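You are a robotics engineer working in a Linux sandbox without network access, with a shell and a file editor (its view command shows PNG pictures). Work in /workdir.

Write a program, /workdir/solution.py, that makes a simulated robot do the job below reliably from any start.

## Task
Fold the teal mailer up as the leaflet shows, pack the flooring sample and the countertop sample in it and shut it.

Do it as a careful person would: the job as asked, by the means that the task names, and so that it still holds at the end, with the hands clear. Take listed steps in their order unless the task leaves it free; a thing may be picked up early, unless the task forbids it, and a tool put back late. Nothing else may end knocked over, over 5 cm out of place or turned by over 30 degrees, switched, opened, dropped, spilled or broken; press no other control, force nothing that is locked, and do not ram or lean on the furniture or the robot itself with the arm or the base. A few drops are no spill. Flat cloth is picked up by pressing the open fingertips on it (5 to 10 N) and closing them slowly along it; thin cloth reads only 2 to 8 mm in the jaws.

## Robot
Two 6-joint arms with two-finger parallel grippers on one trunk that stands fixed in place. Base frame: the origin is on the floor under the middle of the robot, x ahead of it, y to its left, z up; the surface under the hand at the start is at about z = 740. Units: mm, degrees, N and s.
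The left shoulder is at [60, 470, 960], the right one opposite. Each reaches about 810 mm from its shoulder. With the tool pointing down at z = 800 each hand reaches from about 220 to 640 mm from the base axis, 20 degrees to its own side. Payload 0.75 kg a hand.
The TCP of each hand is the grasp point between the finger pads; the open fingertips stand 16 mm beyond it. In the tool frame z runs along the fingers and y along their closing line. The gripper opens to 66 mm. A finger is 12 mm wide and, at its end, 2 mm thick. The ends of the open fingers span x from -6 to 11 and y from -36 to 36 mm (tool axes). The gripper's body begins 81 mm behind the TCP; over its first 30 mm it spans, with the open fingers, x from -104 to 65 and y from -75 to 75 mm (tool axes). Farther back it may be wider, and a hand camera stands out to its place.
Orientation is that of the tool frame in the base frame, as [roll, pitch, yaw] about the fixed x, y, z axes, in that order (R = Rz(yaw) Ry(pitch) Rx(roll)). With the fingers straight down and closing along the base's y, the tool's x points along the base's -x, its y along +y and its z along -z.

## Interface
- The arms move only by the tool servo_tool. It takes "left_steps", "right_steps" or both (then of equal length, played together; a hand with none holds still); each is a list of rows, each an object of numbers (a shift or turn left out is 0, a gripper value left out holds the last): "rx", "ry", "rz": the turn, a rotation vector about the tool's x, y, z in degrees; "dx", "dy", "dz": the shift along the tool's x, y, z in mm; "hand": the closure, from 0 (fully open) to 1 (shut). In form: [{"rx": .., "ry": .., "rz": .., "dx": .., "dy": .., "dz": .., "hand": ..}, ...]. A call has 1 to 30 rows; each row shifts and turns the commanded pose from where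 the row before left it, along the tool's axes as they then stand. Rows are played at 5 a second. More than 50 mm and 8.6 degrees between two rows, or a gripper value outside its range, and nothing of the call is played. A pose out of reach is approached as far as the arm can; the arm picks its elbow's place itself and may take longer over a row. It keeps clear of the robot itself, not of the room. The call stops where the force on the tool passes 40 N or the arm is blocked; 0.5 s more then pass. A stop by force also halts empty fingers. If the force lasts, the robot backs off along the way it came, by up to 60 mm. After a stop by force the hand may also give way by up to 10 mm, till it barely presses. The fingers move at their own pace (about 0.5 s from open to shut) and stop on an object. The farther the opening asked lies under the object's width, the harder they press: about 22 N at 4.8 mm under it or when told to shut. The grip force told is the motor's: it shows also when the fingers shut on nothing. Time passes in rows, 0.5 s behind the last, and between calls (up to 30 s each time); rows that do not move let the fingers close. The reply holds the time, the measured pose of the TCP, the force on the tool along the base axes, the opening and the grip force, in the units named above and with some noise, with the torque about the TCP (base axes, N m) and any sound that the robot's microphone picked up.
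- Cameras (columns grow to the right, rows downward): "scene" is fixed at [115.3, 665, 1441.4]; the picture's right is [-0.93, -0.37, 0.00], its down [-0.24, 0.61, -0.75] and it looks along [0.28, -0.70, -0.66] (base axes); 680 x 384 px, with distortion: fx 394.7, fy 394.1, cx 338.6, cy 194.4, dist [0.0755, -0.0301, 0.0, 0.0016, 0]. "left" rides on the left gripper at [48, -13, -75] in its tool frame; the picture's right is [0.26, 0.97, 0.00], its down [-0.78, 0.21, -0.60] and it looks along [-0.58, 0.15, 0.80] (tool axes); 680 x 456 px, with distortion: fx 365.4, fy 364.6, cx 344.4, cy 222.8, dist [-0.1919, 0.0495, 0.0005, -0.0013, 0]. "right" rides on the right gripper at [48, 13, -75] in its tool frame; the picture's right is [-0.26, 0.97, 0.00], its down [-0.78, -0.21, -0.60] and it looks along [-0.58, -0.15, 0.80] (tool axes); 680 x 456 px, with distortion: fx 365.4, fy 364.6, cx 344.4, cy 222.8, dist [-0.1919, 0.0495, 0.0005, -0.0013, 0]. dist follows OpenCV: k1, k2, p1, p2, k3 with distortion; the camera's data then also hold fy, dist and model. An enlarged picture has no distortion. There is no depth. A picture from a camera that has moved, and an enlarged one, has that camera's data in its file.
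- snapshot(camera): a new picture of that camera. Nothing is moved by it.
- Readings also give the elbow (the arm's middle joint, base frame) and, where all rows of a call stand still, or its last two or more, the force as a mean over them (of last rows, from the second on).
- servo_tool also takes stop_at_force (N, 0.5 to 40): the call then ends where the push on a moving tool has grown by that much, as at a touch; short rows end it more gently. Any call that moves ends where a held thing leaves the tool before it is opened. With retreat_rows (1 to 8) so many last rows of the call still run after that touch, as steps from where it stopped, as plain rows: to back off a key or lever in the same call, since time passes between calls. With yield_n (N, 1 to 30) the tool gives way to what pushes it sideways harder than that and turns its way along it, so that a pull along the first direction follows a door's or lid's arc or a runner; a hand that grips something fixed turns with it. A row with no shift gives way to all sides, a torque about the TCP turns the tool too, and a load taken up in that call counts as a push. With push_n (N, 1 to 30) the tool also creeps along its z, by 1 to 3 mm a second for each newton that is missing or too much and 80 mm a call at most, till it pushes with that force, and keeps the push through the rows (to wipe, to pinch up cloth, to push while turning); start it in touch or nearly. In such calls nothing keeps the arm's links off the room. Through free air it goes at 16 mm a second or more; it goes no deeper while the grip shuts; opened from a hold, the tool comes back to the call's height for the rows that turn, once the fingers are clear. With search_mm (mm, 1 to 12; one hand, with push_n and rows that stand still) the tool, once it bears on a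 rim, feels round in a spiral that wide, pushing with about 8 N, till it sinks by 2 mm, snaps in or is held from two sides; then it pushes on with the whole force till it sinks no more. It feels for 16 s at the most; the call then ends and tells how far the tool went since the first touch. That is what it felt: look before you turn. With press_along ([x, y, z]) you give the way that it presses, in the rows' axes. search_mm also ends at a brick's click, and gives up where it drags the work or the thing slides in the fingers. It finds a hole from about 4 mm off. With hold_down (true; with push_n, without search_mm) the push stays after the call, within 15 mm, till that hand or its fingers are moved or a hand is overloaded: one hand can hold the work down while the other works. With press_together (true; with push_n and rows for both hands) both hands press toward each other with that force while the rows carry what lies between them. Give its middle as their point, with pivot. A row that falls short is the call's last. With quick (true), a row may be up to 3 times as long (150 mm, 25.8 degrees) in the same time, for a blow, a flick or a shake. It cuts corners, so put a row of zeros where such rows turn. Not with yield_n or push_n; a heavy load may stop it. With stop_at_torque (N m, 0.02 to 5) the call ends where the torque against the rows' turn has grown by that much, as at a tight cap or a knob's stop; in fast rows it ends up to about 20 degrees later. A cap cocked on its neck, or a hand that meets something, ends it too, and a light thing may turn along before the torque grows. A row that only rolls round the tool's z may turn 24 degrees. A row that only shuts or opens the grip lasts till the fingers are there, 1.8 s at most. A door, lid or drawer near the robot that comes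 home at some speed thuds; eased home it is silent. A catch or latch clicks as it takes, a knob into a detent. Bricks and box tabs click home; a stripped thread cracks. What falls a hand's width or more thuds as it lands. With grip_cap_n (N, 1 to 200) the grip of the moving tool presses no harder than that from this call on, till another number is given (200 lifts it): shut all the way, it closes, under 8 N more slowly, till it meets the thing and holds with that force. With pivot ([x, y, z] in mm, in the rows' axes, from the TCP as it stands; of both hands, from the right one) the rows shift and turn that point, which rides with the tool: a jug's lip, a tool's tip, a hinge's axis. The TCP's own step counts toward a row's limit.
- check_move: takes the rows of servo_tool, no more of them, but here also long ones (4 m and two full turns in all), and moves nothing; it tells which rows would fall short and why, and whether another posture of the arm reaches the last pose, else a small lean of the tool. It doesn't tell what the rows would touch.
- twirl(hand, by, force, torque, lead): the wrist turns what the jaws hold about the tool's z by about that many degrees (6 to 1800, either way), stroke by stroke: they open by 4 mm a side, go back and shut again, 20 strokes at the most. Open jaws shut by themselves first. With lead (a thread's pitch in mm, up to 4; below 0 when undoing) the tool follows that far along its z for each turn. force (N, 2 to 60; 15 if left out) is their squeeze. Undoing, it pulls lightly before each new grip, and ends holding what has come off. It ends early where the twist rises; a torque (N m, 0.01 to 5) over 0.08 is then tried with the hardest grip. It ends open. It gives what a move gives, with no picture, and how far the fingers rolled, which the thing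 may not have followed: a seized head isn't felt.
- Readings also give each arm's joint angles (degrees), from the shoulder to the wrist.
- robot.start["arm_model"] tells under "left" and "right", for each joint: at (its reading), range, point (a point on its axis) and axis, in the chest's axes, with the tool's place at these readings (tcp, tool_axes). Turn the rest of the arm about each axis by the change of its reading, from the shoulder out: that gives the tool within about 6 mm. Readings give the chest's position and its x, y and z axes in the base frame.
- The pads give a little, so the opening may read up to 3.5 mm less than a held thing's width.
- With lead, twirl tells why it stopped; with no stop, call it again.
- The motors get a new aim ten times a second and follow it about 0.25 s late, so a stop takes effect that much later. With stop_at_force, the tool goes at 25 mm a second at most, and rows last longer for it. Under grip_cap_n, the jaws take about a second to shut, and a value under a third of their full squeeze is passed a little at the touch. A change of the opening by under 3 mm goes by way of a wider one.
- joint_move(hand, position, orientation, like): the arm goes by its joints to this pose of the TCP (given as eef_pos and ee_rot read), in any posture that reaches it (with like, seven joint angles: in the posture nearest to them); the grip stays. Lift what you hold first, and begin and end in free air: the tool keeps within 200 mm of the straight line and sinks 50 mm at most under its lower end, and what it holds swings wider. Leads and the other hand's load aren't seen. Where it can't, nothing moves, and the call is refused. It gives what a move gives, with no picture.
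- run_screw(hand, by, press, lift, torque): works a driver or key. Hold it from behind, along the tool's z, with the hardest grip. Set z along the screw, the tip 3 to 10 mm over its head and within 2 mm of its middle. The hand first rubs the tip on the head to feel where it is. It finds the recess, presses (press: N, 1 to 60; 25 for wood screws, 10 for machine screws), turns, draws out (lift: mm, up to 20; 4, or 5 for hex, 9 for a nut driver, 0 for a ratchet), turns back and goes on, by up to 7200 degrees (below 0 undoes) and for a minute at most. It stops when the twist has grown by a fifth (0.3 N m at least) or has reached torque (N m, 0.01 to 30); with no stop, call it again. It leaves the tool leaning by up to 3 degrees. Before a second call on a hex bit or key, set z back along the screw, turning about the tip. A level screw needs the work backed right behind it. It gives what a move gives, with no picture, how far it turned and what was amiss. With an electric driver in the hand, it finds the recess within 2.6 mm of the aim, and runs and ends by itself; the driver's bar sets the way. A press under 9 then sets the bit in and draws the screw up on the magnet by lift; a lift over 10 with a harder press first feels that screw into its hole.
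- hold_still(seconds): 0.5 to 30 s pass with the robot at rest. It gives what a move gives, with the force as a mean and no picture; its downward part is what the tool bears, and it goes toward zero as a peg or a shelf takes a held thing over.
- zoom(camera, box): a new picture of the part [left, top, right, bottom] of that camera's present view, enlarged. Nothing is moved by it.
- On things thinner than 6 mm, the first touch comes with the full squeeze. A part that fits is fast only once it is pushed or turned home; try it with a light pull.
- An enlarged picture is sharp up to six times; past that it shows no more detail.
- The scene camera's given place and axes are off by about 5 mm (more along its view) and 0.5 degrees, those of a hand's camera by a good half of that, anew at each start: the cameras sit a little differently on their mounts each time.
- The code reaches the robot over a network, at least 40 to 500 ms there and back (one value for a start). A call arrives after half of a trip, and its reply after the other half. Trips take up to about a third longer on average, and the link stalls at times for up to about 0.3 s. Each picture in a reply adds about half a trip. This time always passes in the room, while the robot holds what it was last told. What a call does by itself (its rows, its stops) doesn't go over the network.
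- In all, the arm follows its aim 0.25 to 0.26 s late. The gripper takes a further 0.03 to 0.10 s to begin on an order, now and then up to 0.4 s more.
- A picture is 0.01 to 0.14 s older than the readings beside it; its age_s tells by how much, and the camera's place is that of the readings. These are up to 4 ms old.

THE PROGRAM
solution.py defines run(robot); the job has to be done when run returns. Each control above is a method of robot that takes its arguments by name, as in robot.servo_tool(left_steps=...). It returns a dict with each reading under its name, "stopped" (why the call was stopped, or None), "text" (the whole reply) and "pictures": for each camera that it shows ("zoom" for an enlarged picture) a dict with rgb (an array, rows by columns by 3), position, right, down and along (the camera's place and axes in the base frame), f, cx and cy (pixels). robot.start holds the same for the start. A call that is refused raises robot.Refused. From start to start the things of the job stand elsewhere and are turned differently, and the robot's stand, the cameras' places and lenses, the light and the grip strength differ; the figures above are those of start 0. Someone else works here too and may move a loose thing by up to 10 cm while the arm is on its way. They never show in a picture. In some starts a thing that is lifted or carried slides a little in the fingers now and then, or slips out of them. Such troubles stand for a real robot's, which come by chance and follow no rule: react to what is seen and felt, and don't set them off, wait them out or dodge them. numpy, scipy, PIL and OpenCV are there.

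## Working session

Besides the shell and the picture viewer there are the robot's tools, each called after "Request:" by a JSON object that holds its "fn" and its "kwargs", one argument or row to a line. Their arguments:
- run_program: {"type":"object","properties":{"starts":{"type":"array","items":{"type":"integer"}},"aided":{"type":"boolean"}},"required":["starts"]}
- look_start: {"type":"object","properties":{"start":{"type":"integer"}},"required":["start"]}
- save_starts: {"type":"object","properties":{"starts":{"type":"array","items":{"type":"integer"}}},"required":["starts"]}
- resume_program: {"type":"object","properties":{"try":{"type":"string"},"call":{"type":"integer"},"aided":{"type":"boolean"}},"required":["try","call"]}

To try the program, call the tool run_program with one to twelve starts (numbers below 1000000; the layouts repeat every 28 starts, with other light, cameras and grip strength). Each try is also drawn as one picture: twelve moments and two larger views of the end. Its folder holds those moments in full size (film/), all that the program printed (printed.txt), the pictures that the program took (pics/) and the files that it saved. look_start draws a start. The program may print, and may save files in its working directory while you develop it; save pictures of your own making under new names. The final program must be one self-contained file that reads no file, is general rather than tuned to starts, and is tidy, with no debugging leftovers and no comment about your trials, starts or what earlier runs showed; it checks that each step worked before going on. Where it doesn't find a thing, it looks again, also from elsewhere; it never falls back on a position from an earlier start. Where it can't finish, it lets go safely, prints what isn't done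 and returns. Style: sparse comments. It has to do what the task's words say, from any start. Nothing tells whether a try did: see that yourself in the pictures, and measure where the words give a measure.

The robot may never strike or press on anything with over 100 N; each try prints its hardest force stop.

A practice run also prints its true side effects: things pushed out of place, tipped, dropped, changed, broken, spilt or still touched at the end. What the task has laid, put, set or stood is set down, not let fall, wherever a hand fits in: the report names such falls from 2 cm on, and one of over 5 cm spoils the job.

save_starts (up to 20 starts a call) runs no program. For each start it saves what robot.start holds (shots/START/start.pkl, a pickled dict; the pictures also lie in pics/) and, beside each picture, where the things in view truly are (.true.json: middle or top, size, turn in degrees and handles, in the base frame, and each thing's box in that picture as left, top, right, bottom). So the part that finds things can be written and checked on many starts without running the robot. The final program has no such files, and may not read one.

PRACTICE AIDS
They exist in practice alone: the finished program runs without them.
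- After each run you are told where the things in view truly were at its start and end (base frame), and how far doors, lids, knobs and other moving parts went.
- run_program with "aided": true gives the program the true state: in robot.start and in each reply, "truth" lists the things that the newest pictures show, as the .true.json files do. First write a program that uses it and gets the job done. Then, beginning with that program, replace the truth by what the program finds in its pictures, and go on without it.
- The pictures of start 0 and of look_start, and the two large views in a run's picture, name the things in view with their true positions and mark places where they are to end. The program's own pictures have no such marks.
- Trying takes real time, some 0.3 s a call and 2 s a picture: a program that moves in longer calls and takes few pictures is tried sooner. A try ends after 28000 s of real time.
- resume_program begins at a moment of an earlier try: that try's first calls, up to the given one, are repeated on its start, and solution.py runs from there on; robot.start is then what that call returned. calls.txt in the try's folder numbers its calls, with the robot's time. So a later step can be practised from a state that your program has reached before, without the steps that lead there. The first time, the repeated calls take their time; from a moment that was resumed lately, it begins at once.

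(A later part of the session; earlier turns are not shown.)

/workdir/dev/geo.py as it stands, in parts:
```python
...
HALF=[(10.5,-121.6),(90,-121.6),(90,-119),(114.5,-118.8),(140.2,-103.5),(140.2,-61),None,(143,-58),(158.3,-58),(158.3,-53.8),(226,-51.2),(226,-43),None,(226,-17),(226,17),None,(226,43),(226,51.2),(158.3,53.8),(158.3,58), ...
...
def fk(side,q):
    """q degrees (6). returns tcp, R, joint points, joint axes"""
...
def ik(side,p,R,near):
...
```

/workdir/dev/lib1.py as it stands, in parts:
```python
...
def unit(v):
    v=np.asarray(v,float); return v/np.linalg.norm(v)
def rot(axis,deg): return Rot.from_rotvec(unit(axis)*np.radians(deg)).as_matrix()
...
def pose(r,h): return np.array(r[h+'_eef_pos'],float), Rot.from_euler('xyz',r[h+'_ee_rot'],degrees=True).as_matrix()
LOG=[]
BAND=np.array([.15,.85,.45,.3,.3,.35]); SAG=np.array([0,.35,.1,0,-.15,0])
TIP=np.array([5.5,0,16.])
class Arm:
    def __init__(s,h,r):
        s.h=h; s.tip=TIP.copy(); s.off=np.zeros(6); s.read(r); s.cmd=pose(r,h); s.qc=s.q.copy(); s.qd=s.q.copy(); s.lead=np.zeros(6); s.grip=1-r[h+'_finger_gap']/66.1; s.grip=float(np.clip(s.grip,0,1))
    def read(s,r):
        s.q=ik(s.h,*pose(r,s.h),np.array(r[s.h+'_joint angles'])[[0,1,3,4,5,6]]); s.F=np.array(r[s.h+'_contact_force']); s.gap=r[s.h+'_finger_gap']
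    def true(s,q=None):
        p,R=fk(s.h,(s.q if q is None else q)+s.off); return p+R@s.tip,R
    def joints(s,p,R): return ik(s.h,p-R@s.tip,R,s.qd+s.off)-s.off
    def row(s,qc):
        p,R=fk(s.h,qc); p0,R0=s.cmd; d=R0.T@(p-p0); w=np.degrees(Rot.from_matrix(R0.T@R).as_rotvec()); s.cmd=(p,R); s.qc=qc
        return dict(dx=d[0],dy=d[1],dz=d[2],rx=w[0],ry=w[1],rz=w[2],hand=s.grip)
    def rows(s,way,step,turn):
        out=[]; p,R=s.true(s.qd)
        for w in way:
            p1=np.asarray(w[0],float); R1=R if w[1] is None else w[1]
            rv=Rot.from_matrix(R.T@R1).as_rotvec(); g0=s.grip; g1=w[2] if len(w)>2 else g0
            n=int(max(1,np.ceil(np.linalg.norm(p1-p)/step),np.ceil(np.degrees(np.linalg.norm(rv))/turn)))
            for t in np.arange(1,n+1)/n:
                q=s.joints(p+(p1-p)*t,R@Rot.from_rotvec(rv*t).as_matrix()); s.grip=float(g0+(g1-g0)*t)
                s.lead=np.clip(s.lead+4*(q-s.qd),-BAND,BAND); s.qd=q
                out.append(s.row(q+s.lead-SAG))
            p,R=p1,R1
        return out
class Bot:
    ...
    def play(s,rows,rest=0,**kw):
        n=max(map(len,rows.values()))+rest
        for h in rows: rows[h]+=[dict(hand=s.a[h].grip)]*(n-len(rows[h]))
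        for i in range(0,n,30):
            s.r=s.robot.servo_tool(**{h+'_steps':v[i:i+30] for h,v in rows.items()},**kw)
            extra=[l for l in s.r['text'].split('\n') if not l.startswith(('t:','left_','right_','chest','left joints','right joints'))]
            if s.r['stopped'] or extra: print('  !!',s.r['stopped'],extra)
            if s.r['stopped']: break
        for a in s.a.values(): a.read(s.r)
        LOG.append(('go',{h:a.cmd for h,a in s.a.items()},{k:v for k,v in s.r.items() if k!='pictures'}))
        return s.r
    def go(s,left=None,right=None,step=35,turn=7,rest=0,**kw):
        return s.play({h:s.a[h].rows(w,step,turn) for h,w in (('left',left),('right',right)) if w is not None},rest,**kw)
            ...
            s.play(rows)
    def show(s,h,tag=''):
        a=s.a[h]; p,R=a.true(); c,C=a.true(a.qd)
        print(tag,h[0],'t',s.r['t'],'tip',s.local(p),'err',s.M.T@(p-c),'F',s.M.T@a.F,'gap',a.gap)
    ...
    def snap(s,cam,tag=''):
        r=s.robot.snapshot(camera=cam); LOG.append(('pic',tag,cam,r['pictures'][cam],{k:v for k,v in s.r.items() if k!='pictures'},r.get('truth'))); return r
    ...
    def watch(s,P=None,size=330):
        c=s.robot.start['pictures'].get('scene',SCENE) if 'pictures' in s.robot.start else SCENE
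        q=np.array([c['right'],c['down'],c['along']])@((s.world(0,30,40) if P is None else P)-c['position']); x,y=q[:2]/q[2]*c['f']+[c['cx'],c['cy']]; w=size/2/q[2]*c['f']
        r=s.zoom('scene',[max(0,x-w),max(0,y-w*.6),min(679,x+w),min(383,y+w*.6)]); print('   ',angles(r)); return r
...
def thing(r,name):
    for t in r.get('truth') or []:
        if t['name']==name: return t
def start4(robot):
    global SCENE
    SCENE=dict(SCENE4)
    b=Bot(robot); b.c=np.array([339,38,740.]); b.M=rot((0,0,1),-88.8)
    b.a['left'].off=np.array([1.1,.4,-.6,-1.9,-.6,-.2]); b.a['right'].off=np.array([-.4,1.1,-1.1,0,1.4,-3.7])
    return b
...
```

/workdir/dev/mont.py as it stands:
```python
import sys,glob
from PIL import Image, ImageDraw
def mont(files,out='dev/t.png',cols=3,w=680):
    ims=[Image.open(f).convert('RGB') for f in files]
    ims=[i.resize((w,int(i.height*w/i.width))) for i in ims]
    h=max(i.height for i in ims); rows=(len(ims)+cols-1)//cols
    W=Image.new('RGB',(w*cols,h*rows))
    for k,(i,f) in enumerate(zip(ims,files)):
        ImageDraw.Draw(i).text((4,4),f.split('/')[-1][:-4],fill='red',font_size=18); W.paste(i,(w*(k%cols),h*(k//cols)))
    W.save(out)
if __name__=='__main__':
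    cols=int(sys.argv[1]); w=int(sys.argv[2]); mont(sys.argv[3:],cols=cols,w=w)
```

Request:
{"fn": "run_program", "kwargs": {
  "starts": [4],
  "aided": true
}}

```text
start 4: the program ran to its end; ended at 67 s after 56 calls; force stops 0; side effects: mailer is still touched; picture: runs/006_start4/film.png
truly, at the start (base frame, mm): teal mailer middle [339.0, 38.0, 741.0], turned -89.0 degrees; flooring sample middle [428.0, -337.0, 748.0], turned 99.0 degrees; teal mailer inside top [343.0, 38.0, 743.0], turned -89.0 degrees; countertop sample middle [332.0, 350.0, 748.0], turned 54.0 degrees; teal mailer left back ear middle [425.0, 155.0, 741.0], turned to 0.0 degrees (shut 90.0, open 0.0); teal mailer left wall top middle [337.0, 200.0, 741.0], turned to 0.0 degrees (shut 90.0, open 0.0); teal mailer left inner wall middle [336.0, 235.0, 741.0], turned to 0.0 degrees (shut 90.0, open 0.0); teal mailer left outer wall middle [337.0, 164.0, 741.0], turned to -0.0 degrees (shut 90.0, open 0.0); teal mailer left lid wing middle [514.0, 147.0, 741.0], turned to 0.0 degrees (shut 90.0, open 0.0); teal mailer right wall top middle [341.0, -124.0, 741.0], turned to 0.0 degrees (shut 90.0, open 0.0); teal mailer back wall middle [428.0, 40.0, 741.0], turned to -0.0 degrees (shut 90.0, open 0.0); teal mailer right outer wall middle [341.0, -88.0, 741.0], turned to -0.0 degrees (shut 90.0, open 0.0); teal mailer right inner wall middle [342.0, -159.0, 741.0], turned to 0.0 degrees (shut 90.0, open 0.0); teal mailer left front ear middle [250.0, 152.0, 741.0], turned to -0.0 degrees (shut 90.0, open 0.0); teal mailer lid middle [515.0, 41.0, 741.0], turned to -0.0 degrees (shut 90.0, open 0.0); teal mailer right front ear middle [253.0, -78.0, 741.0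], turned to -0.0 degrees (shut 90.0, open 0.0)
truly, at the end (base frame, mm): teal mailer middle [345.0, 30.0, 741.0], turned -89.0 degrees; flooring sample middle [428.0, -337.0, 748.0], turned 99.0 degrees; countertop sample middle [332.0, 350.0, 748.0], turned 54.0 degrees; teal mailer right wall top middle [348.0, -131.0, 742.0], turned to -0.0 degrees (shut 90.0, open 0.0); teal mailer right inner wall middle [349.0, -167.0, 741.0], turned to 0.0 degrees (shut 90.0, open 0.0); teal mailer right outer wall middle [348.0, -96.0, 741.0], turned to 0.0 degrees (shut 90.0, open 0.0); teal mailer back wall middle [434.0, 32.0, 741.0], turned to 0.0 degrees (shut 90.0, open 0.0); teal mailer front wall middle [256.0, 29.0, 742.0], turned to 0.1 degrees (shut 90.0, open 0.0); teal mailer left outer wall middle [343.0, 156.0, 742.0], turned to 0.0 degrees (shut 90.0, open 0.0); teal mailer right front ear middle [260.0, -86.0, 742.0], turned to -0.0 degrees (shut 90.0, open 0.0); teal mailer right back ear middle [435.0, -83.0, 742.0], turned to 0.0 degrees (shut 90.0, open 0.0); teal mailer left back ear middle [430.0, 147.0, 742.0], turned to 0.0 degrees (shut 90.0, open 0.0); teal mailer left front ear middle [255.0, 144.0, 742.0], turned to 0.0 degrees (shut 90.0, open 0.0); teal mailer left wall top middle [342.0, 192.0, 742.0], turned to -0.0 degrees (shut 90.0, open 0.0); teal mailer left inner wall middle [341.0, 227.0, 742.0], turned to -0.0 degrees (shut 90.0, open 0.0); teal mailer lid middle [521.0, 34.0, 742.0], turned to -0.0 degrees (shut 90.0, open 0.0)
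truly, parts that move: teal mailer left back ear turns from 90 (shut) to 0 (open) degrees: 0 at the start, 0 to 0 on the way, 0 at the end; teal mailer left wall top turns from 90 (shut) to 0 (open) degrees: 0 at the start, 0 to 0 on the way, -0 at the end; teal mailer left inner wall turns from 90 (shut) to 0 (open) degrees: 0 at the start, 0 to 0 on the way, -0 at the end; teal mailer left outer wall turns from 90 (shut) to 0 (open) degrees: -0 at the start, -0 to 0.1 on the way, 0 at the end; teal mailer left lid wing turns from 90 (shut) to 0 (open) degrees: 0 at the start, 0 to 0 on the way, 0 at the end; teal mailer right wall top turns from 90 (shut) to 0 (open) degrees: 0 at the start, 0 to 0 on the way, -0 at the end; teal mailer back wall turns from 90 (shut) to 0 (open) degrees: -0 at the start, -0 to -0 on the way, 0 at the end; teal mailer right outer wall turns from 90 (shut) to 0 (open) degrees: -0 at the start, -0 to -0 on the way, 0 at the end
 r t 18.6 tip [220.2   1.7   1.3] err [-3.8  1.7  4.3] F [ 3.3 -5.4  4.8] gap 66.2
(222, -1) r t 19.7 tip [219.7   1.5   1.1] err [-2.3  1.5  2.1] F [ 2.4 -1.2 -1.9] gap 65.7
    M[344.0, 31.0, 741.0] -89.0 t0 
(221, 2) r t 21.2 tip [218.6   1.    3.4] err [-2.4  1.   1.4] F [-0.1  2.1 -5.9] gap 65.9
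(220, 6) r t 22.5 tip [216.7   1.2   6.9] err [-3.3  1.2  0.9] F [-1.2  3.6 -7.1] gap 65.9
    M[344.0, 31.0, 741.0] -89.0 t0 
(219, 12) r t 24.4 tip [216.1   0.8  13.6] err [-2.9  0.8  1.6] F [-2.4  7.1 -7.1] gap 65.9
(215, 25) r t 26.5 tip [213.   -1.3  24.8] err [-2.  -1.3 -0.2] F [-1.3  1.8 -6. ] gap 65.9
    M[345.0, 31.0, 741.0] -89.0 t0 
30 r t 34.6 tip [238.1   0.6   0.1] err [-1.9  0.6  3.1] F [ 2.3 -2.5  3.5] gap 65.9
(230, -3) r t 36.4 tip [231.3   0.9   0.2] err [1.3 0.9 3.2] F [10.  -7.6  7.2] gap 65.9
(227, -3) r t 37.5 tip [225.    1.2   0.7] err [-2.   1.2  3.7] F [ 6.6 -5.3  5.2] gap 65.9
(224, -3) r t 38.6 tip [222.    1.    0.9] err [-2.   1.   3.9] F [ 5.4 -5.9  3.8] gap 65.9
(222, -1) r t 39.8 tip [219.9   0.3   1.1] err [-2.1  0.3  2.1] F [ 2.8 -2.8  0.1] gap 65.9
    M[345.0, 31.0, 741.0] -89.0 t0 
(221, 2) r t 41.2 tip [219.2  -1.7   2.1] err [-1.8 -1.7  0.1] F [ 1.1 -1.  -4.5] gap 65.9
(220, 6) r t 42.5 tip [217.6  -2.    5.8] err [-2.4 -2.  -0.2] F [ 0.3 -1.4 -5.7] gap 65.9
    M[345.0, 31.0, 741.0] -89.0 t0 
(219, 12) r t 44.4 tip [216.8  -1.4  12.4] err [-2.2 -1.4  0.4] F [ 0.2 -0.8 -6.3] gap 65.9
(215, 25) r t 46.5 tip [213.3  -1.5  24.2] err [-1.7 -1.5 -0.8] F [ 0.7 -0.7 -5.7] gap 65.9
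    M[345.0, 31.0, 741.0] -89.0 t0 
10 r t 54.6 tip [237.5  -1.   -0.5] err [-2.5 -1.   2.5] F [ 3.2 -5.2  3.4] gap 65.9
(230, -3) r t 56.5 tip [229.3   0.2  -0.3] err [-0.7  0.2  2.7] F [ 5.6 -6.3  3.6] gap 65.9
(227, -3) r t 57.6 tip [226.1  -0.2   0. ] err [-0.9 -0.2  3. ] F [ 6.2 -6.1  3.7] gap 65.9
(224, -3) r t 58.8 tip [223.3   0.4  -0.3] err [-0.7  0.4  2.7] F [ 7.1 -5.1  4.2] gap 65.9
(222, -1) r t 59.9 tip [221.3  -1.    0.4] err [-0.7 -1.   1.4] F [ 4.1 -3.6  0.1] gap 65.9
    M[345.0, 31.0, 741.0] -89.0 t0 
(221, 2) r t 61.4 tip [220.6  -1.4   2.2] err [-0.4 -1.4  0.2] F [ 1.9 -1.1 -4.6] gap 65.9
(220, 6) r t 62.7 tip [220.2  -1.8   4.1] err [ 0.2 -1.8 -1.9] F [ 1.3 -0.7 -5.9] gap 65.9
    M[345.0, 30.0, 741.0] -89.0 t0 
(219, 12) r t 64.5 tip [219.1  -1.3  10.2] err [ 0.1 -1.3 -1.8] F [ 0.4  0.7 -5.7] gap 65.9
(215, 25) r t 66.7 tip [214.8  -0.9  22.7] err [-0.2 -0.9 -2.3] F [ 1.1 -0.7 -6.1] gap 65.9
    M[345.0, 30.0, 741.0] -89.0 t0
```

```bash
cd /workdir; head -6 runs/006_start4/printed.txt; python3 dev/mont.py 4 450 $(ls runs/006_start4/pics/*.png | tail -n +4 | head -12)
```

```text
 l t 6.2 tip [-12.4   6.3   4. ] err [ 7.6  6.3 16. ] F [-9.1 -5.4 18.2] gap 0.2
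50 r t 14.6 tip [237.6   2.5   1.2] err [-2.4  2.5  4.2] F [ 2.2 -4.9  4. ] gap 66.3
(230, -3) r t 16.3 tip [231.2   1.8   0.7] err [1.2 1.8 3.7] F [12.5 -8.7 10.2] gap 66.3
(227, -3) r t 17.4 tip [223.8   2.1   1.2] err [-3.2  2.1  4.2] F [ 2.9 -4.4  4.5] gap 66.2
(224, -3) r t 18.6 tip [220.2   1.7   1.3] err [-3.8  1.7  4.3] F [ 3.3 -5.4  4.8] gap 66.2
(222, -1) r t 19.7 tip [219.7   1.5   1.1] err [-2.3  1.5  2.1] F [ 2.4 -1.2 -1.9] gap 65.7
```

View /workdir/dev/t.png

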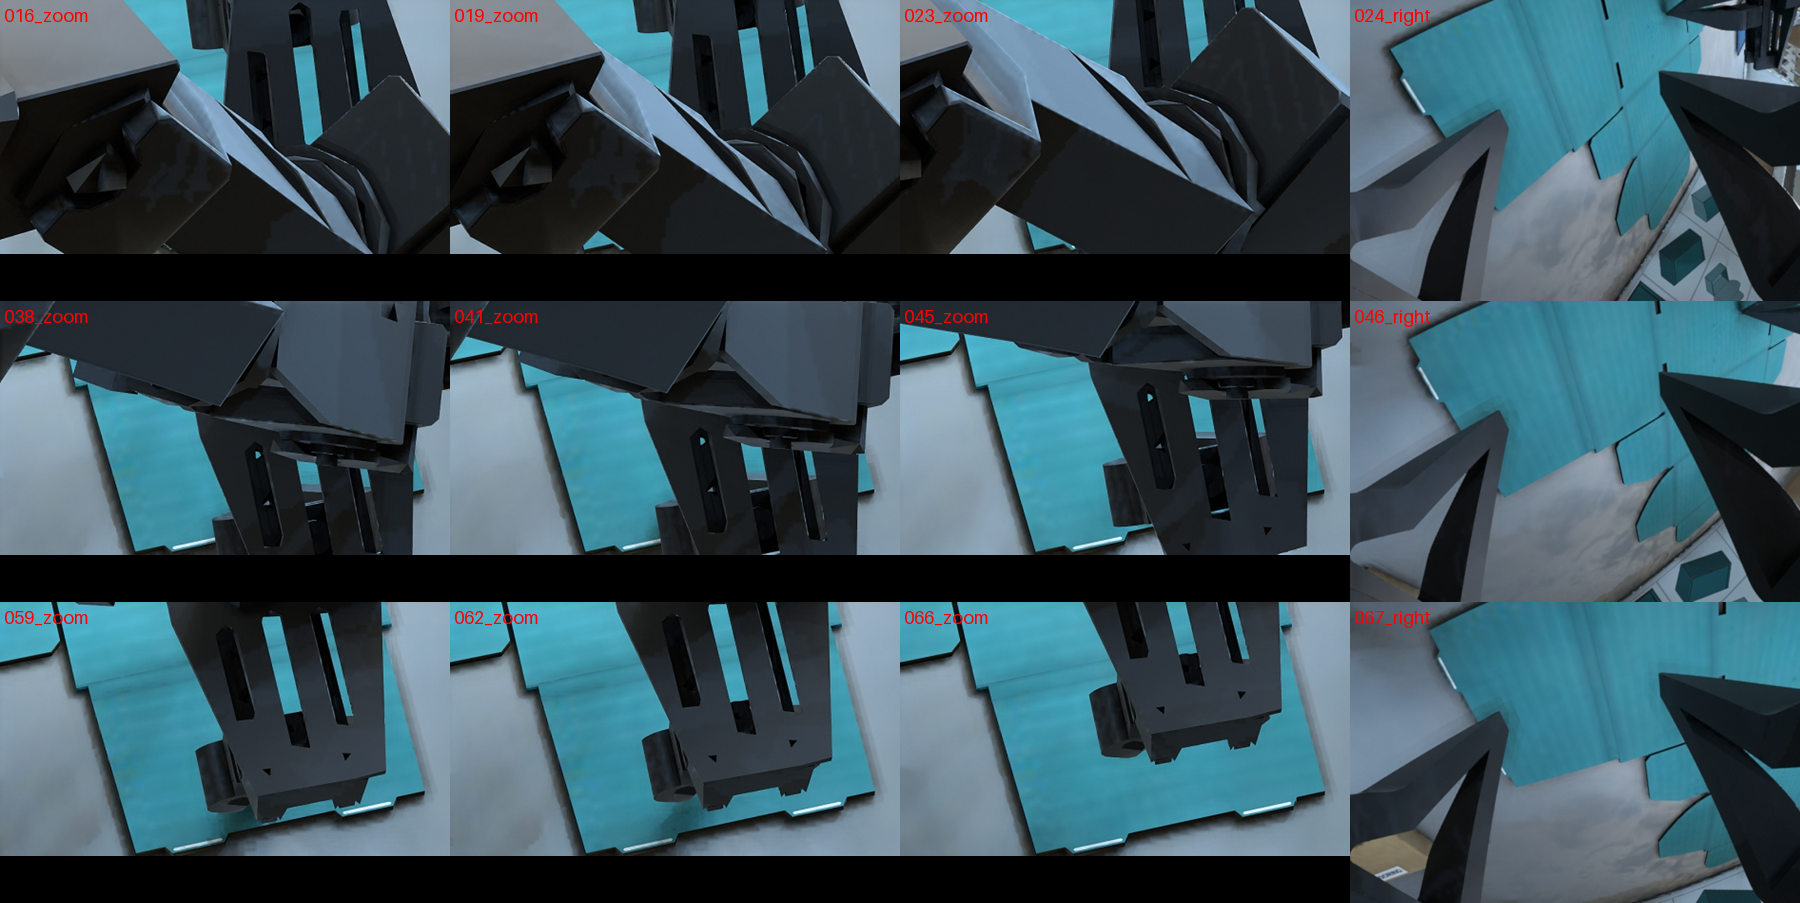

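```bash
cd /workdir; cat > dev/a8.py <<'E'
from geo import *
import glob
np.set_printoptions(precision=2)
import matplotlib
E
python3 dev/a8.py 2>&1 | tail -1; cat > dev/a8.py <<'E'
from geo import *
import glob
np.set_printoptions(precision=2)
for h in ('left','right'):
    E=[];T=[];G=[]
    for f in ['runs/004_start4/log.pkl','runs/005_start4/log.pkl','runs/006_start4/log.pkl']:
      for l in pickle.load(open(f,'rb')):
        if l[0]!='go': continue
        q=np.array(l[2][h+'_joint angles'])[[0,1,3,4,5,6]]
        p=np.array(l[2][h+'_eef_pos']); R=Rot.from_euler('xyz',l[2][h+'_ee_rot'],degrees=True).as_matrix()
        qm=ik(h,p,R,q); qc=ik(h,*l[1][h],q); p0,R0,P,A=fk(h,qm)
        F=np.array(l[2][h+'_contact_force']); M=np.array(l[2][h+'_wrist_torque'])
        tau=np.array([A[j]@(np.cross(p0-P[j],F)/1000+M) for j in range(6)])
        g=np.array([0,0,-1.]); masses=[(P[1]*.5+P[2]*.5,.8,1),(P[2]*.5+P[3]*.5,.75,2),(P[3]*.55+p0*.45,.9,4)]
        G.append([sum(m*9.81e-3*A[j]@np.cross(c-P[j],g) for c,m,k in masses if j<=k) for j in range(6)])
        E.append(qm-qc);T.append(tau)
    E=np.array(E);T=np.array(T);G=np.array(G)
    for j in range(6):
        A=np.c_[T[:,j],G[:,j],np.ones(len(E))]; x=np.linalg.lstsq(A,E[:,j],rcond=None)[0]
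        print(h,j,'deg/Nm, deg/gravNm, const',x,'res',np.std(A@x-E[:,j]).round(3),'tau pct',np.percentile(T[:,j],[5,25,75,95]),'G',np.percentile(G[:,j],[5,95]))
E
python3 dev/a8.py
```

```text
ModuleNotFoundError: No module named 'matplotlib'
left 0 deg/Nm, deg/gravNm, const [ 0.29  0.   -0.08] res 0.19 tau pct [-0.67 -0.19  0.18  0.53] G [0. 0.]
left 1 deg/Nm, deg/gravNm, const [ 0.34  0.18 -0.9 ] res 0.424 tau pct [-7.05 -6.48  0.3   1.22] G [3.43 7.28]
left 2 deg/Nm, deg/gravNm, const [ 0.25  0.35 -0.79] res 0.234 tau pct [-2.32 -1.64  0.01  2.12] G [1.07 3.71]
left 3 deg/Nm, deg/gravNm, const [-0.59  3.29  0.05] res 0.457 tau pct [-0.51 -0.11  0.27  0.37] G [-0.17  0.  ]
left 4 deg/Nm, deg/gravNm, const [ 0.17 -1.09 -0.17] res 0.249 tau pct [-1.35 -0.55  0.73  1.15] G [-0.54  0.  ]
left 5 deg/Nm, deg/gravNm, const [9.85 0.   0.36] res 0.649 tau pct [-0.05 -0.02  0.02  0.05] G [0. 0.]
right 0 deg/Nm, deg/gravNm, const [ 0.07  0.   -0.06] res 0.133 tau pct [-0.73 -0.21  0.18  0.62] G [0. 0.]
right 1 deg/Nm, deg/gravNm, const [ 0.45  0.03 -0.03] res 0.551 tau pct [-3.95 -0.5   0.9   2.18] G [3.47 8.04]
right 2 deg/Nm, deg/gravNm, const [ 0.18  0.22 -0.65] res 0.197 tau pct [-2.23 -0.95  1.42  2.62] G [1.71 3.7 ]
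right 3 deg/Nm, deg/gravNm, const [0.17 2.53 0.33] res 0.41 tau pct [-0.41 -0.13  0.08  0.23] G [-0.23 -0.  ]
right 4 deg/Nm, deg/gravNm, const [ 0.08 -0.53  0.17] res 0.227 tau pct [-1.36 -0.71  0.53  1.22] G [-0.51  0.09]
right 5 deg/Nm, deg/gravNm, const [0.46 0.   0.16] res 0.457 tau pct [-0.04 -0.02  0.03  0.06] G [0. 0.]
```

```bash
cd /workdir; cat > dev/e4.py <<'E'
def main(robot):
    b=start4(robot); W=b.world; F=b.F
    Rr=F((-.5,0,-.86),x=(0,-1,0)); a=b.a['right']
    b.go(right=[(W(260,0,60),Rr,1)])
    q0=a.qd.copy(); out=[]
    def rec(tag):
        out.append((tag,a.qc.copy(),a.q.copy(),a.F.copy(),np.array(b.r['right_wrist_torque'])))
    for j in range(6):
        q=q0.copy(); b.play({'right':[a.row(q.copy())]})
        for d in [1]*7+[-1]*14+[1]*10:
            q[j]+=d*(.4 if j in(1,3,5) else .25); b.play({'right':[a.row(q.copy())]}); rec(j)
    for z in list(range(12,-26,-3))+list(range(-21,13,3)):
        b.play({'right':[a.row(a.joints(W(260,0,z),Rr))]}); rec(z+100)
    pickle.dump(out,open('id.pkl','wb'))
E
cat dev/lib1.py dev/e4.py > solution.py
```

```text
(no output)
```

Request:
{"fn": "run_program", "kwargs": {
  "starts": [4]
}}

```text
start 4: the program ran to its end; ended at 204 s after 218 calls; force stops 1, the hardest at 43 N; side effects: none; picture: runs/007_start4/film.png
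truly, at the start (base frame, mm): teal mailer middle [339.0, 38.0, 741.0], turned -89.0 degrees; flooring sample middle [428.0, -337.0, 748.0], turned 99.0 degrees; teal mailer inside top [343.0, 38.0, 743.0], turned -89.0 degrees; countertop sample middle [332.0, 350.0, 748.0], turned 54.0 degrees; teal mailer left back ear middle [425.0, 155.0, 741.0], turned to 0.0 degrees (shut 90.0, open 0.0); teal mailer left wall top middle [337.0, 200.0, 741.0], turned to 0.0 degrees (shut 90.0, open 0.0); teal mailer left inner wall middle [336.0, 235.0, 741.0], turned to 0.0 degrees (shut 90.0, open 0.0); teal mailer left outer wall middle [337.0, 164.0, 741.0], turned to -0.0 degrees (shut 90.0, open 0.0); teal mailer left lid wing middle [514.0, 147.0, 741.0], turned to 0.0 degrees (shut 90.0, open 0.0); teal mailer right wall top middle [341.0, -124.0, 741.0], turned to 0.0 degrees (shut 90.0, open 0.0); teal mailer back wall middle [428.0, 40.0, 741.0], turned to -0.0 degrees (shut 90.0, open 0.0); teal mailer right outer wall middle [341.0, -88.0, 741.0], turned to -0.0 degrees (shut 90.0, open 0.0); teal mailer right inner wall middle [342.0, -159.0, 741.0], turned to 0.0 degrees (shut 90.0, open 0.0); teal mailer left front ear middle [250.0, 152.0, 741.0], turned to -0.0 degrees (shut 90.0, open 0.0); teal mailer lid middle [515.0, 41.0, 741.0], turned to -0.0 degrees (shut 90.0, open 0.0); teal mailer right front ear middle [253.0, -78.0, 741.0], turned to -0.0 degrees (shut 90.0, open 0.0)
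truly, at the end (base frame, mm): teal mailer middle [339.0, 38.0, 741.0], turned -89.0 degrees; flooring sample middle [428.0, -337.0, 748.0], turned 99.0 degrees; teal mailer inside top [343.0, 38.0, 743.0], turned -89.0 degrees; countertop sample middle [332.0, 350.0, 748.0], turned 54.0 degrees; teal mailer right inner wall middle [342.0, -159.0, 741.0], turned to 0.0 degrees (shut 90.0, open 0.0); teal mailer right wall top middle [341.0, -124.0, 741.0], turned to 0.0 degrees (shut 90.0, open 0.0); teal mailer right outer wall middle [341.0, -88.0, 741.0], turned to -0.0 degrees (shut 90.0, open 0.0); teal mailer right back ear middle [428.0, -75.0, 741.0], turned to 0.0 degrees (shut 90.0, open 0.0); teal mailer right front ear middle [253.0, -78.0, 741.0], turned to -0.0 degrees (shut 90.0, open 0.0); teal mailer right lid wing middle [517.0, -65.0, 741.0], turned to 0.0 degrees (shut 90.0, open 0.0); teal mailer left back ear middle [425.0, 155.0, 741.0], turned to 0.0 degrees (shut 90.0, open 0.0); teal mailer left wall top middle [337.0, 200.0, 741.0], turned to 0.0 degrees (shut 90.0, open 0.0); teal mailer left inner wall middle [336.0, 235.0, 741.0], turned to 0.0 degrees (shut 90.0, open 0.0); teal mailer left outer wall middle [337.0, 164.0, 741.0], turned to -0.0 degrees (shut 90.0, open 0.0); teal mailer left lid wing middle [514.0, 147.0, 741.0], turned to 0.0 degrees (shut 90.0, open 0.0); teal mailer back wall middle [428.0, 40.0, 741.0], turned to -0.0 degrees (shut 90.0, open 0.0)
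truly, parts that move: teal mailer left back ear turns from 90 (shut) to 0 (open) degrees: 0 at the start, 0 to 0 on the way, 0 at the end; teal mailer left wall top turns from 90 (shut) to 0 (open) degrees: 0 at the start, 0 to 0 on the way, 0 at the end; teal mailer left inner wall turns from 90 (shut) to 0 (open) degrees: 0 at the start, 0 to 0 on the way, 0 at the end; teal mailer left outer wall turns from 90 (shut) to 0 (open) degrees: -0 at the start, -0 to -0 on the way, -0 at the end; teal mailer left lid wing turns from 90 (shut) to 0 (open) degrees: 0 at the start, 0 to 0 on the way, 0 at the end; teal mailer right wall top turns from 90 (shut) to 0 (open) degrees: 0 at the start, 0 to 0 on the way, 0 at the end; teal mailer back wall turns from 90 (shut) to 0 (open) degrees: -0 at the start, -0 to -0 on the way, -0 at the end; teal mailer right outer wall turns from 90 (shut) to 0 (open) degrees: -0 at the start, -0 to -0 on the way, -0 at the end
  !! stopped in row 1 (right hand): the force on the tool passed its limit at 43 N (the readings are from after the stop); the commanded pose is now the measured one ['stops so far: 1, the hardest at 43 N', 'stopped in row 1 (right hand): the force on the tool passed its limit at 43 N (the readings are from after the stop); the commanded pose is now the measured one']
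  !! None ['stops so far: 1, the hardest at 43 N']
  !! None ['stops so far: 1, the hardest at 43 N']
  !! None ['stops so far: 1, the hardest at 43 N']
  !! None ['stops so far: 1, the hardest at 43 N']
  !! None ['stops so far: 1, the hardest at 43 N']
  !! None ['stops so far: 1, the hardest at 43 N']
  !! None ['stops so far: 1, the hardest at 43 N']
  !! None ['stops so far: 1, the hardest at 43 N']
  !! None ['stops so far: 1, the hardest at 43 N']
  !! None ['stops so far: 1, the hardest at 43 N']
  !! None ['stops so far: 1, the hardest at 43 N']
  !! None ['stops so far: 1, the hardest at 43 N']
  !! None ['stops so far: 1, the hardest at 43 N']
  !! None ['stops so far: 1, the hardest at 43 N']
```

```bash
cd /workdir; cat > dev/a9.py <<'E'
from geo import *
np.set_printoptions(precision=2)
O=pickle.load(open('runs/007_start4/id.pkl','rb'))
def tau(o):
    p0,R0,P,A=fk('right',o[2]); return np.array([A[j]@(np.cross(p0-P[j],o[3])/1000+o[4]) for j in range(6)])
print(O[0][1])
for j in range(6):
    S=[o for o in O if o[0]==j]
    print(j,'e',' '.join('%.2f'%(o[2][j]-o[1][j]) for o in S)); print('  t',' '.join('%.2f'%tau(o)[j] for o in S))
for o in O:
    if 70<o[0]<113 : print(o[0]-100,(fk('right',o[2])[0]-fk('right',o[1])[0]).round(1),o[2]-o[1],tau(o),o[3])
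    if o[0]==76: break
E
python3 dev/a9.py
```

```text
[ 26.21  16.29 127.46  53.08  33.54 -16.15]
0 e -0.11 -0.12 -0.16 -0.09 -0.03 -0.20 -0.04 0.21 -0.04 0.07 0.09 0.06 0.13 0.05 0.06 -0.14 0.03 -0.04 -0.01 -0.08 0.06 -0.19 -0.34 -0.37 -0.52 -0.44 -0.38 -0.45 -0.53 -0.47 -0.42
  t -0.32 0.08 0.39 -0.26 -0.42 0.13 -0.11 0.06 0.51 0.45 0.12 0.79 0.35 0.85 0.69 0.27 -0.12 0.19 0.17 0.11 0.39 -0.02 -0.18 -0.14 0.20 -0.22 0.11 0.18 -0.21 -0.36 -0.03
1 e -0.50 -0.86 -0.90 -0.85 -0.58 -0.67 -0.82 -0.43 -0.05 0.35 0.76 1.17 1.37 1.38 1.38 1.29 1.33 1.24 1.25 1.22 1.26 0.82 0.40 -0.01 -0.42 -0.78 -0.91 -0.81 -0.79 -0.88 -1.05
  t -0.89 -1.10 -0.71 -1.32 -0.78 -0.78 -1.07 -0.20 0.09 0.70 0.80 0.94 1.00 1.98 0.72 1.35 1.15 1.86 1.14 1.62 1.21 0.52 0.40 0.41 -0.45 -0.66 -1.02 -1.17 -1.12 -0.86 -1.30
2 e 0.01 0.00 -0.09 -0.08 -0.15 -0.15 -0.17 0.12 0.35 0.52 0.74 0.68 0.72 0.85 0.56 0.73 0.69 0.75 0.58 0.67 0.67 0.46 0.21 -0.03 -0.09 0.16 -0.04 -0.11 -0.08 0.02 0.02
  t -0.11 -1.97 -0.94 -1.72 -0.26 -1.38 -1.37 0.62 0.62 0.18 1.37 2.17 1.69 1.43 1.56 1.93 1.85 1.61 2.05 1.01 1.95 -0.14 -0.86 -1.56 -1.35 -1.48 -1.64 -1.65 -1.79 -1.94 -1.86
3 e 0.74 0.37 1.16 0.99 0.78 0.53 0.31 0.66 1.03 0.91 1.26 1.06 1.44 1.02 0.90 1.11 1.04 1.27 1.05 0.83 1.04 0.97 1.01 0.61 0.81 0.74 0.77 0.92 0.85 0.96 1.05
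  t -0.27 -0.29 -0.04 0.01 -0.37 -0.28 -0.21 -0.02 0.01 -0.27 -0.28 0.18 0.12 -0.04 -0.07 -0.10 -0.09 0.09 -0.12 -0.23 -0.22 0.03 -0.14 -0.12 -0.24 -0.02 -0.21 0.14 0.02 0.11 0.03
4 e 0.04 -0.16 -0.10 -0.36 -0.10 -0.08 -0.27 0.09 0.35 0.42 0.55 0.55 0.05 0.26 0.52 0.31 0.57 0.42 0.43 0.37 0.59 0.34 -0.00 -0.25 -0.22 -0.37 0.25 -0.04 -0.21 -0.13 -0.31
  t -0.31 -0.36 -0.53 -0.73 -0.31 -0.16 -0.31 0.34 0.26 -0.20 0.05 0.19 -0.27 -0.30 0.28 0.02 0.39 0.10 -0.31 -0.06 0.11 -0.02 -0.32 0.10 -0.14 -0.48 0.08 -0.06 -0.05 -0.18 -0.13
5 e -1.30 -0.88 -0.49 -0.88 -1.69 -1.54 -1.33 -0.93 -0.23 -1.02 -0.82 -0.84 -0.52 -1.06 -0.66 -1.09 -1.01 -0.40 -0.99 -0.80 -0.22 -0.57 -1.20 -1.38 -1.45 -1.49 -1.64 -1.36 -1.07 -0.91 -0.53
  t 0.08 0.01 0.01 0.02 0.01 0.03 0.07 0.03 0.02 -0.04 -0.02 0.02 0.06 -0.09 -0.01 -0.00 -0.02 0.04 -0.04 0.03 0.01 0.03 -0.04 0.03 0.03 0.05 0.04 0.01 0.04 -0.00 0.02
12 [1.5 2.5 7. ] [ 0.06 -1.09  0.24  0.89  0.22 -0.84] [-0.35 -1.29 -1.01  0.14  0.04 -0.03] [ 1.4 -0.4  3.2]
9 [1.2 2.3 5. ] [ 0.08 -0.76  0.28  1.34  0.04 -1.02] [ 0.2  -1.32 -0.29  0.02  0.48 -0.07] [-0.9 -0.5  4.3]
6 [0.4 2.2 4.8] [ 0.09 -0.77  0.37  1.38  0.13 -1.12] [-0.21 -0.89 -0.04 -0.03  0.27 -0.03] [-0.5 -1.5  3.2]
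3 [0.  2.1 5. ] [ 0.11 -0.84  0.4   1.1   0.17 -0.79] [-0.11 -0.61  1.   -0.23  0.57 -0.03] [-2.6 -3.   3.9]
0 [-0.1  2.2  5. ] [ 0.1  -0.84  0.48  1.54  0.16 -1.14] [ 0.53 -1.13  0.06 -0.01  0.71 -0.05] [-1.8 -0.1  4.2]
-3 [-0.6  2.2  5.1] [ 0.11 -0.88  0.57  1.61  0.19 -1.31] [-0.05 -0.83  0.38 -0.19  0.4  -0.11] [-1.5 -2.   3.6]
-6 [-0.8  1.7  5. ] [ 0.06 -0.89  0.59  1.37  0.23 -1.08] [ 0.25 -1.06  0.39 -0.1   0.68 -0.06] [-2.1 -1.4  4.5]
-9 [-0.7  2.2  6.4] [ 0.1  -1.11  0.63  1.31  0.33 -1.28] [-0.08 -2.29  1.25 -0.3   1.05 -0.02] [-4.8 -4.8 10.5]
-12 [-0.5  2.4  9.2] [ 0.02 -1.58  0.73  1.    0.59 -1.28] [-0.35 -4.32  2.61 -0.57  1.7   0.  ] [-9.8 -9.7 19.9]
-15 [-0.4  2.5 12.1] [-0.09 -2.06  0.82  0.52  0.93 -0.85] [-0.74 -5.93  4.22 -0.97  2.41 -0.03] [-14.5 -15.3  28.4]
-18 [ 0.1  5.3 18.1] [ 0.13 -2.98  0.7  -0.51  1.43  0.26] [ 0.12 -0.15  0.26  0.09  0.38  0.11] [-0.8 -0.2  1.1]
-21 [ 0.3  4.8 20.1] [ 0.05 -3.4   0.89 -0.82  1.44  0.38] [ 0.38 -1.05 -0.05 -0.01  0.58 -0.06] [-1.3 -0.2  3.7]
-24 [ 0.8  4.9 21.9] [ 0.   -3.7   0.96 -0.96  1.51  0.16] [ 0.28 -3.08  1.52 -0.35  1.38 -0.03] [-6.8 -5.1 13.6]
```

```bash
cd /workdir
python3 - <<'E'
s=open('dev/lib1.py').read()
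s=s.replace("BAND=np.array([.15,.85,.45,.3,.3,.35]); SAG=np.array([0,.35,.1,0,-.15,0])","BAND=np.array([.15,1.05,.4,.25,.3,.3]); SAG=np.array([0,.25,.25,0,0,0]); GIVE=np.array([.2,.25,.12,.8,.42,1.])")
s=s.replace("    def row(s,qc):","""    def jac(s,q=None):
        q=s.q if q is None else q; p=s.true(q)[0]
        return np.array([(s.true(q+d*.01)[0]-p)/np.radians(.01) for d in np.eye(6)]).T
    def row(s,qc):""")
s=s.replace("s.row(q+s.lead-SAG))","s.row(q+s.lead-SAG+s.load))").replace("s.lead=np.zeros(6);","s.lead=np.zeros(6); s.load=np.zeros(6);")
s=s.replace("if not l.startswith(('t:',","if not l.startswith(('t:','stop',")
s=s.replace("""        for a in s.a.values(): a.read(s.r)
""","""        for h,a in s.a.items():
            a.read(s.r)
            if s.r['stopped'] and h in rows: a.cmd=pose(s.r,h); a.qc=a.q.copy(); a.qd=a.q.copy(); a.lead=SAG.copy(); a.load=np.zeros(6)
""")
s=s.replace("    def show(s,h,tag=''):","""    def touch(s,h,d=(0,0,-1),far=20,step=1.5,rise=4):
        a=s.a[h]; d=unit(d); p,R=a.true(a.qd); base=[]
        for k in range(1,int(far/step)+1):
            s.go(**{h:[(p+d*k*step,R)]}); f=-a.F@d
            if len(base)>=2 and f>np.median(base[-3:])+rise:
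                a.qd=a.q.copy(); return a.true()[0]
            base.append(f)
    def press(s,h,F):
        a=s.a[h]; a.load=GIVE*(a.jac().T@np.asarray(F,float))/1000
        s.play({h:[a.row(a.qd+a.lead-SAG+a.load)]})
    def place(s,r):
        m=thing(r,'teal mailer')
        if m: s.c=np.array([*m['centre'][:2],740.]); s.M=rot((0,0,1),m['yaw'])
    def show(s,h,tag=''):""")
open('dev/lib1.py','w').write(s)
E
cat > dev/e3.py <<'E'
def main(robot):
    b=start4(robot); W=b.world; F=b.F
    Rl=F((.5,0,-.86),x=(-1,0,0))
    b.a['right'].tip=np.array([5.5,-34,16])
    b.go(left=[(W(-20,0,100),Rl,1),(W(-20,0,14),Rl)]); b.touch('left'); b.show('left'); b.press('left',(0,0,-15)); b.show('left')
    for t in (50,30,10):
        s,c=np.sin(np.radians(t)),np.cos(np.radians(t)); Rr=F((-s,0,-c),x=(0,-1,0)); b.a['right'].load*=0
        b.go(right=[(W(240,0,60),Rr,0),(W(240,0,7),Rr)]); z0=b.touch('right')[2]-740; b.show('right',t); b.press('right',(0,0,-3))
        for u,z in ((232,0),(229,0),(226,0),(224,0),(222,0),(222,2),(221,5),(220,9),(219,14),(215,25)):
            b.go(right=[(W(u,0,z+z0),Rr)],step=2); b.show('right',(u,z))
            if z in(5,25): r=b.watch(W(200,0,10),150); b.place(r)
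            if (u,z) in ((222,0),(221,5)): b.snap('right')
        if max(abs(t['now']) for t in r['truth'] if 'now' in t)>3: break
E
cat dev/lib1.py dev/e3.py > solution.py
```

```text
(no output)
```

Request:
{"fn": "run_program", "kwargs": {
  "starts": [4],
  "aided": true
}}

```text
start 4: the program ran to its end; ended at 40 s after 37 calls; force stops 0; side effects: mailer is still touched; mailer right inner is still touched; picture: runs/008_start4/film.png
truly, at the start (base frame, mm): teal mailer middle [339.0, 38.0, 741.0], turned -89.0 degrees; flooring sample middle [428.0, -337.0, 748.0], turned 99.0 degrees; teal mailer inside top [343.0, 38.0, 743.0], turned -89.0 degrees; countertop sample middle [332.0, 350.0, 748.0], turned 54.0 degrees; teal mailer left back ear middle [425.0, 155.0, 741.0], turned to 0.0 degrees (shut 90.0, open 0.0); teal mailer left wall top middle [337.0, 200.0, 741.0], turned to 0.0 degrees (shut 90.0, open 0.0); teal mailer left inner wall middle [336.0, 235.0, 741.0], turned to 0.0 degrees (shut 90.0, open 0.0); teal mailer left outer wall middle [337.0, 164.0, 741.0], turned to -0.0 degrees (shut 90.0, open 0.0); teal mailer left lid wing middle [514.0, 147.0, 741.0], turned to 0.0 degrees (shut 90.0, open 0.0); teal mailer right wall top middle [341.0, -124.0, 741.0], turned to 0.0 degrees (shut 90.0, open 0.0); teal mailer back wall middle [428.0, 40.0, 741.0], turned to -0.0 degrees (shut 90.0, open 0.0); teal mailer right outer wall middle [341.0, -88.0, 741.0], turned to -0.0 degrees (shut 90.0, open 0.0); teal mailer right inner wall middle [342.0, -159.0, 741.0], turned to 0.0 degrees (shut 90.0, open 0.0); teal mailer left front ear middle [250.0, 152.0, 741.0], turned to -0.0 degrees (shut 90.0,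 open 0.0); teal mailer lid middle [515.0, 41.0, 741.0], turned to -0.0 degrees (shut 90.0, open 0.0); teal mailer right front ear middle [253.0, -78.0, 741.0], turned to -0.0 degrees (shut 90.0, open 0.0)
truly, at the end (base frame, mm): teal mailer middle [343.0, 35.0, 741.0], turned -89.0 degrees; flooring sample middle [428.0, -337.0, 748.0], turned 99.0 degrees; teal mailer inside top [347.0, 35.0, 743.0], turned -89.0 degrees; countertop sample middle [332.0, 350.0, 748.0], turned 54.0 degrees; teal mailer right inner wall middle [348.0, -161.0, 752.0], turned to 9.1 degrees (shut 90.0, open 0.0); teal mailer right wall top middle [347.0, -127.0, 742.0], turned to 7.9 degrees (shut 90.0, open 0.0); teal mailer back wall middle [433.0, 37.0, 741.0], turned to 0.0 degrees (shut 90.0, open 0.0); teal mailer front wall middle [255.0, 33.0, 742.0], turned to 0.1 degrees (shut 90.0, open 0.0); teal mailer right outer wall middle [346.0, -91.0, 741.0], turned to -0.0 degrees (shut 90.0, open 0.0); teal mailer left outer wall middle [341.0, 161.0, 741.0], turned to 0.0 degrees (shut 90.0, open 0.0); teal mailer left back ear middle [429.0, 151.0, 741.0], turned to 0.0 degrees (shut 90.0, open 0.0); teal mailer left front ear middle [253.0, 148.0, 742.0], turned to 0.0 degrees (shut 90.0, open 0.0); teal mailer right back ear middle [434.0, -78.0, 742.0], turned to 0.0 degrees (shut 90.0, open 0.0); teal mailer left wall top middle [340.0, 196.0, 742.0], turned to -0.0 degrees (shut 90.0, open 0.0); teal mailer left inner wall middle [339.0, 232.0, 742.0], turned to -0.0 degrees (shut 90.0, open 0.0); teal mailer lid middle [520.0, 38.0, 742.0], turned to -0.0 degrees (shut 90.0, open 0.0)
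truly, parts that move: teal mailer left back ear turns from 90 (shut) to 0 (open) degrees: 0 at the start, 0 to 0 on the way, 0 at the end; teal mailer left wall top turns from 90 (shut) to 0 (open) degrees: 0 at the start, 0 to 0 on the way, -0 at the end; teal mailer left inner wall turns from 90 (shut) to 0 (open) degrees: 0 at the start, 0 to 0 on the way, -0 at the end; teal mailer left outer wall turns from 90 (shut) to 0 (open) degrees: -0 at the start, -0 to -0 on the way, 0 at the end; teal mailer left lid wing turns from 90 (shut) to 0 (open) degrees: 0 at the start, 0 to 0 on the way, 0 at the end; teal mailer right wall top turns from 90 (shut) to 0 (open) degrees: 0 at the start, 0 to 7.9 on the way, 7.9 at the end; teal mailer back wall turns from 90 (shut) to 0 (open) degrees: -0 at the start, -0 to -0 on the way, 0 at the end; teal mailer right outer wall turns from 90 (shut) to 0 (open) degrees: -0 at the start, -0 to 0.4 on the way, -0 at the end
 l t 13.5 tip [-16.    3.6   4.3] err [0. 0. 0.] F [-6.1 -5.  10.5] gap 0.2
 l t 14.4 tip [-15.3   4.8   4.1] err [ 0.8  1.2 -0.2] F [-10.1  -8.6  21. ] gap 0.2
50 r t 25.4 tip [237.1   3.4  -2.1] err [0. 0. 0.] F [ 5.2 -6.5 13.1] gap 65.6
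(232, 0) r t 27.9 tip [233.    3.3  -2. ] err [1.  3.3 0.1] F [ 7.1 -2.6  4.9] gap 65.5
(229, 0) r t 29.0 tip [230.3   3.1  -1.6] err [1.3 3.1 0.5] F [ 7.6 -6.6  2.5] gap 65.9
(226, 0) r t 30.1 tip [229.9   3.2  -1.7] err [3.9 3.2 0.4] F [14.8 -5.9  8.8] gap 65.9
(224, 0) r t 31.1 tip [229.6   3.5  -2. ] err [5.6 3.5 0.1] F [20.2 -9.9 16. ] gap 65.9
(222, 0) r t 32.0 tip [229.5   3.6  -2. ] err [7.5 3.6 0.1] F [ 24.6 -12.5  21.6] gap 65.9
(222, 2) r t 33.5 tip [229.5   3.7  -1.8] err [ 7.5  3.7 -1.7] F [17.8 -3.3  5.7] gap 66.0
(221, 5) r t 34.6 tip [229.7   3.5  -1.7] err [ 8.7  3.5 -4.6] F [12.6  0.9 -3.6] gap 66.0
    M[343.0, 34.0, 741.0] -89.0 t0 
(220, 9) r t 36.6 tip [225.6   0.5   0.8] err [ 5.6  0.5 -6.1] F [ 9.1 -3.2 -5.7] gap 66.0
(219, 14) r t 37.9 tip [224.9   1.6   5. ] err [ 5.9  1.6 -6.9] F [11.   2.9 -7.2] gap 66.0
(215, 25) r t 39.8 tip [222.5   2.5  17.9] err [ 7.5  2.5 -5. ] F [13.5 -2.2 -4. ] gap 66.0
    M[343.0, 35.0, 741.0] -89.0 t0 riw=9 rwt=8
```

```bash
cd /workdir; head -22 runs/008_start4/printed.txt
```

```text
 l t 13.5 tip [-16.    3.6   4.3] err [0. 0. 0.] F [-6.1 -5.  10.5] gap 0.2
 l t 14.4 tip [-15.3   4.8   4.1] err [ 0.8  1.2 -0.2] F [-10.1  -8.6  21. ] gap 0.2
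50 r t 25.4 tip [237.1   3.4  -2.1] err [0. 0. 0.] F [ 5.2 -6.5 13.1] gap 65.6
(232, 0) r t 27.9 tip [233.    3.3  -2. ] err [1.  3.3 0.1] F [ 7.1 -2.6  4.9] gap 65.5
(229, 0) r t 29.0 tip [230.3   3.1  -1.6] err [1.3 3.1 0.5] F [ 7.6 -6.6  2.5] gap 65.9
(226, 0) r t 30.1 tip [229.9   3.2  -1.7] err [3.9 3.2 0.4] F [14.8 -5.9  8.8] gap 65.9
(224, 0) r t 31.1 tip [229.6   3.5  -2. ] err [5.6 3.5 0.1] F [20.2 -9.9 16. ] gap 65.9
(222, 0) r t 32.0 tip [229.5   3.6  -2. ] err [7.5 3.6 0.1] F [ 24.6 -12.5  21.6] gap 65.9
(222, 2) r t 33.5 tip [229.5   3.7  -1.8] err [ 7.5  3.7 -1.7] F [17.8 -3.3  5.7] gap 66.0
(221, 5) r t 34.6 tip [229.7   3.5  -1.7] err [ 8.7  3.5 -4.6] F [12.6  0.9 -3.6] gap 66.0
    M[343.0, 34.0, 741.0] -89.0 t0 
(220, 9) r t 36.6 tip [225.6   0.5   0.8] err [ 5.6  0.5 -6.1] F [ 9.1 -3.2 -5.7] gap 66.0
(219, 14) r t 37.9 tip [224.9   1.6   5. ] err [ 5.9  1.6 -6.9] F [11.   2.9 -7.2] gap 66.0
(215, 25) r t 39.8 tip [222.5   2.5  17.9] err [ 7.5  2.5 -5. ] F [13.5 -2.2 -4. ] gap 66.0
    M[343.0, 35.0, 741.0] -89.0 t0 riw=9 rwt=8
```

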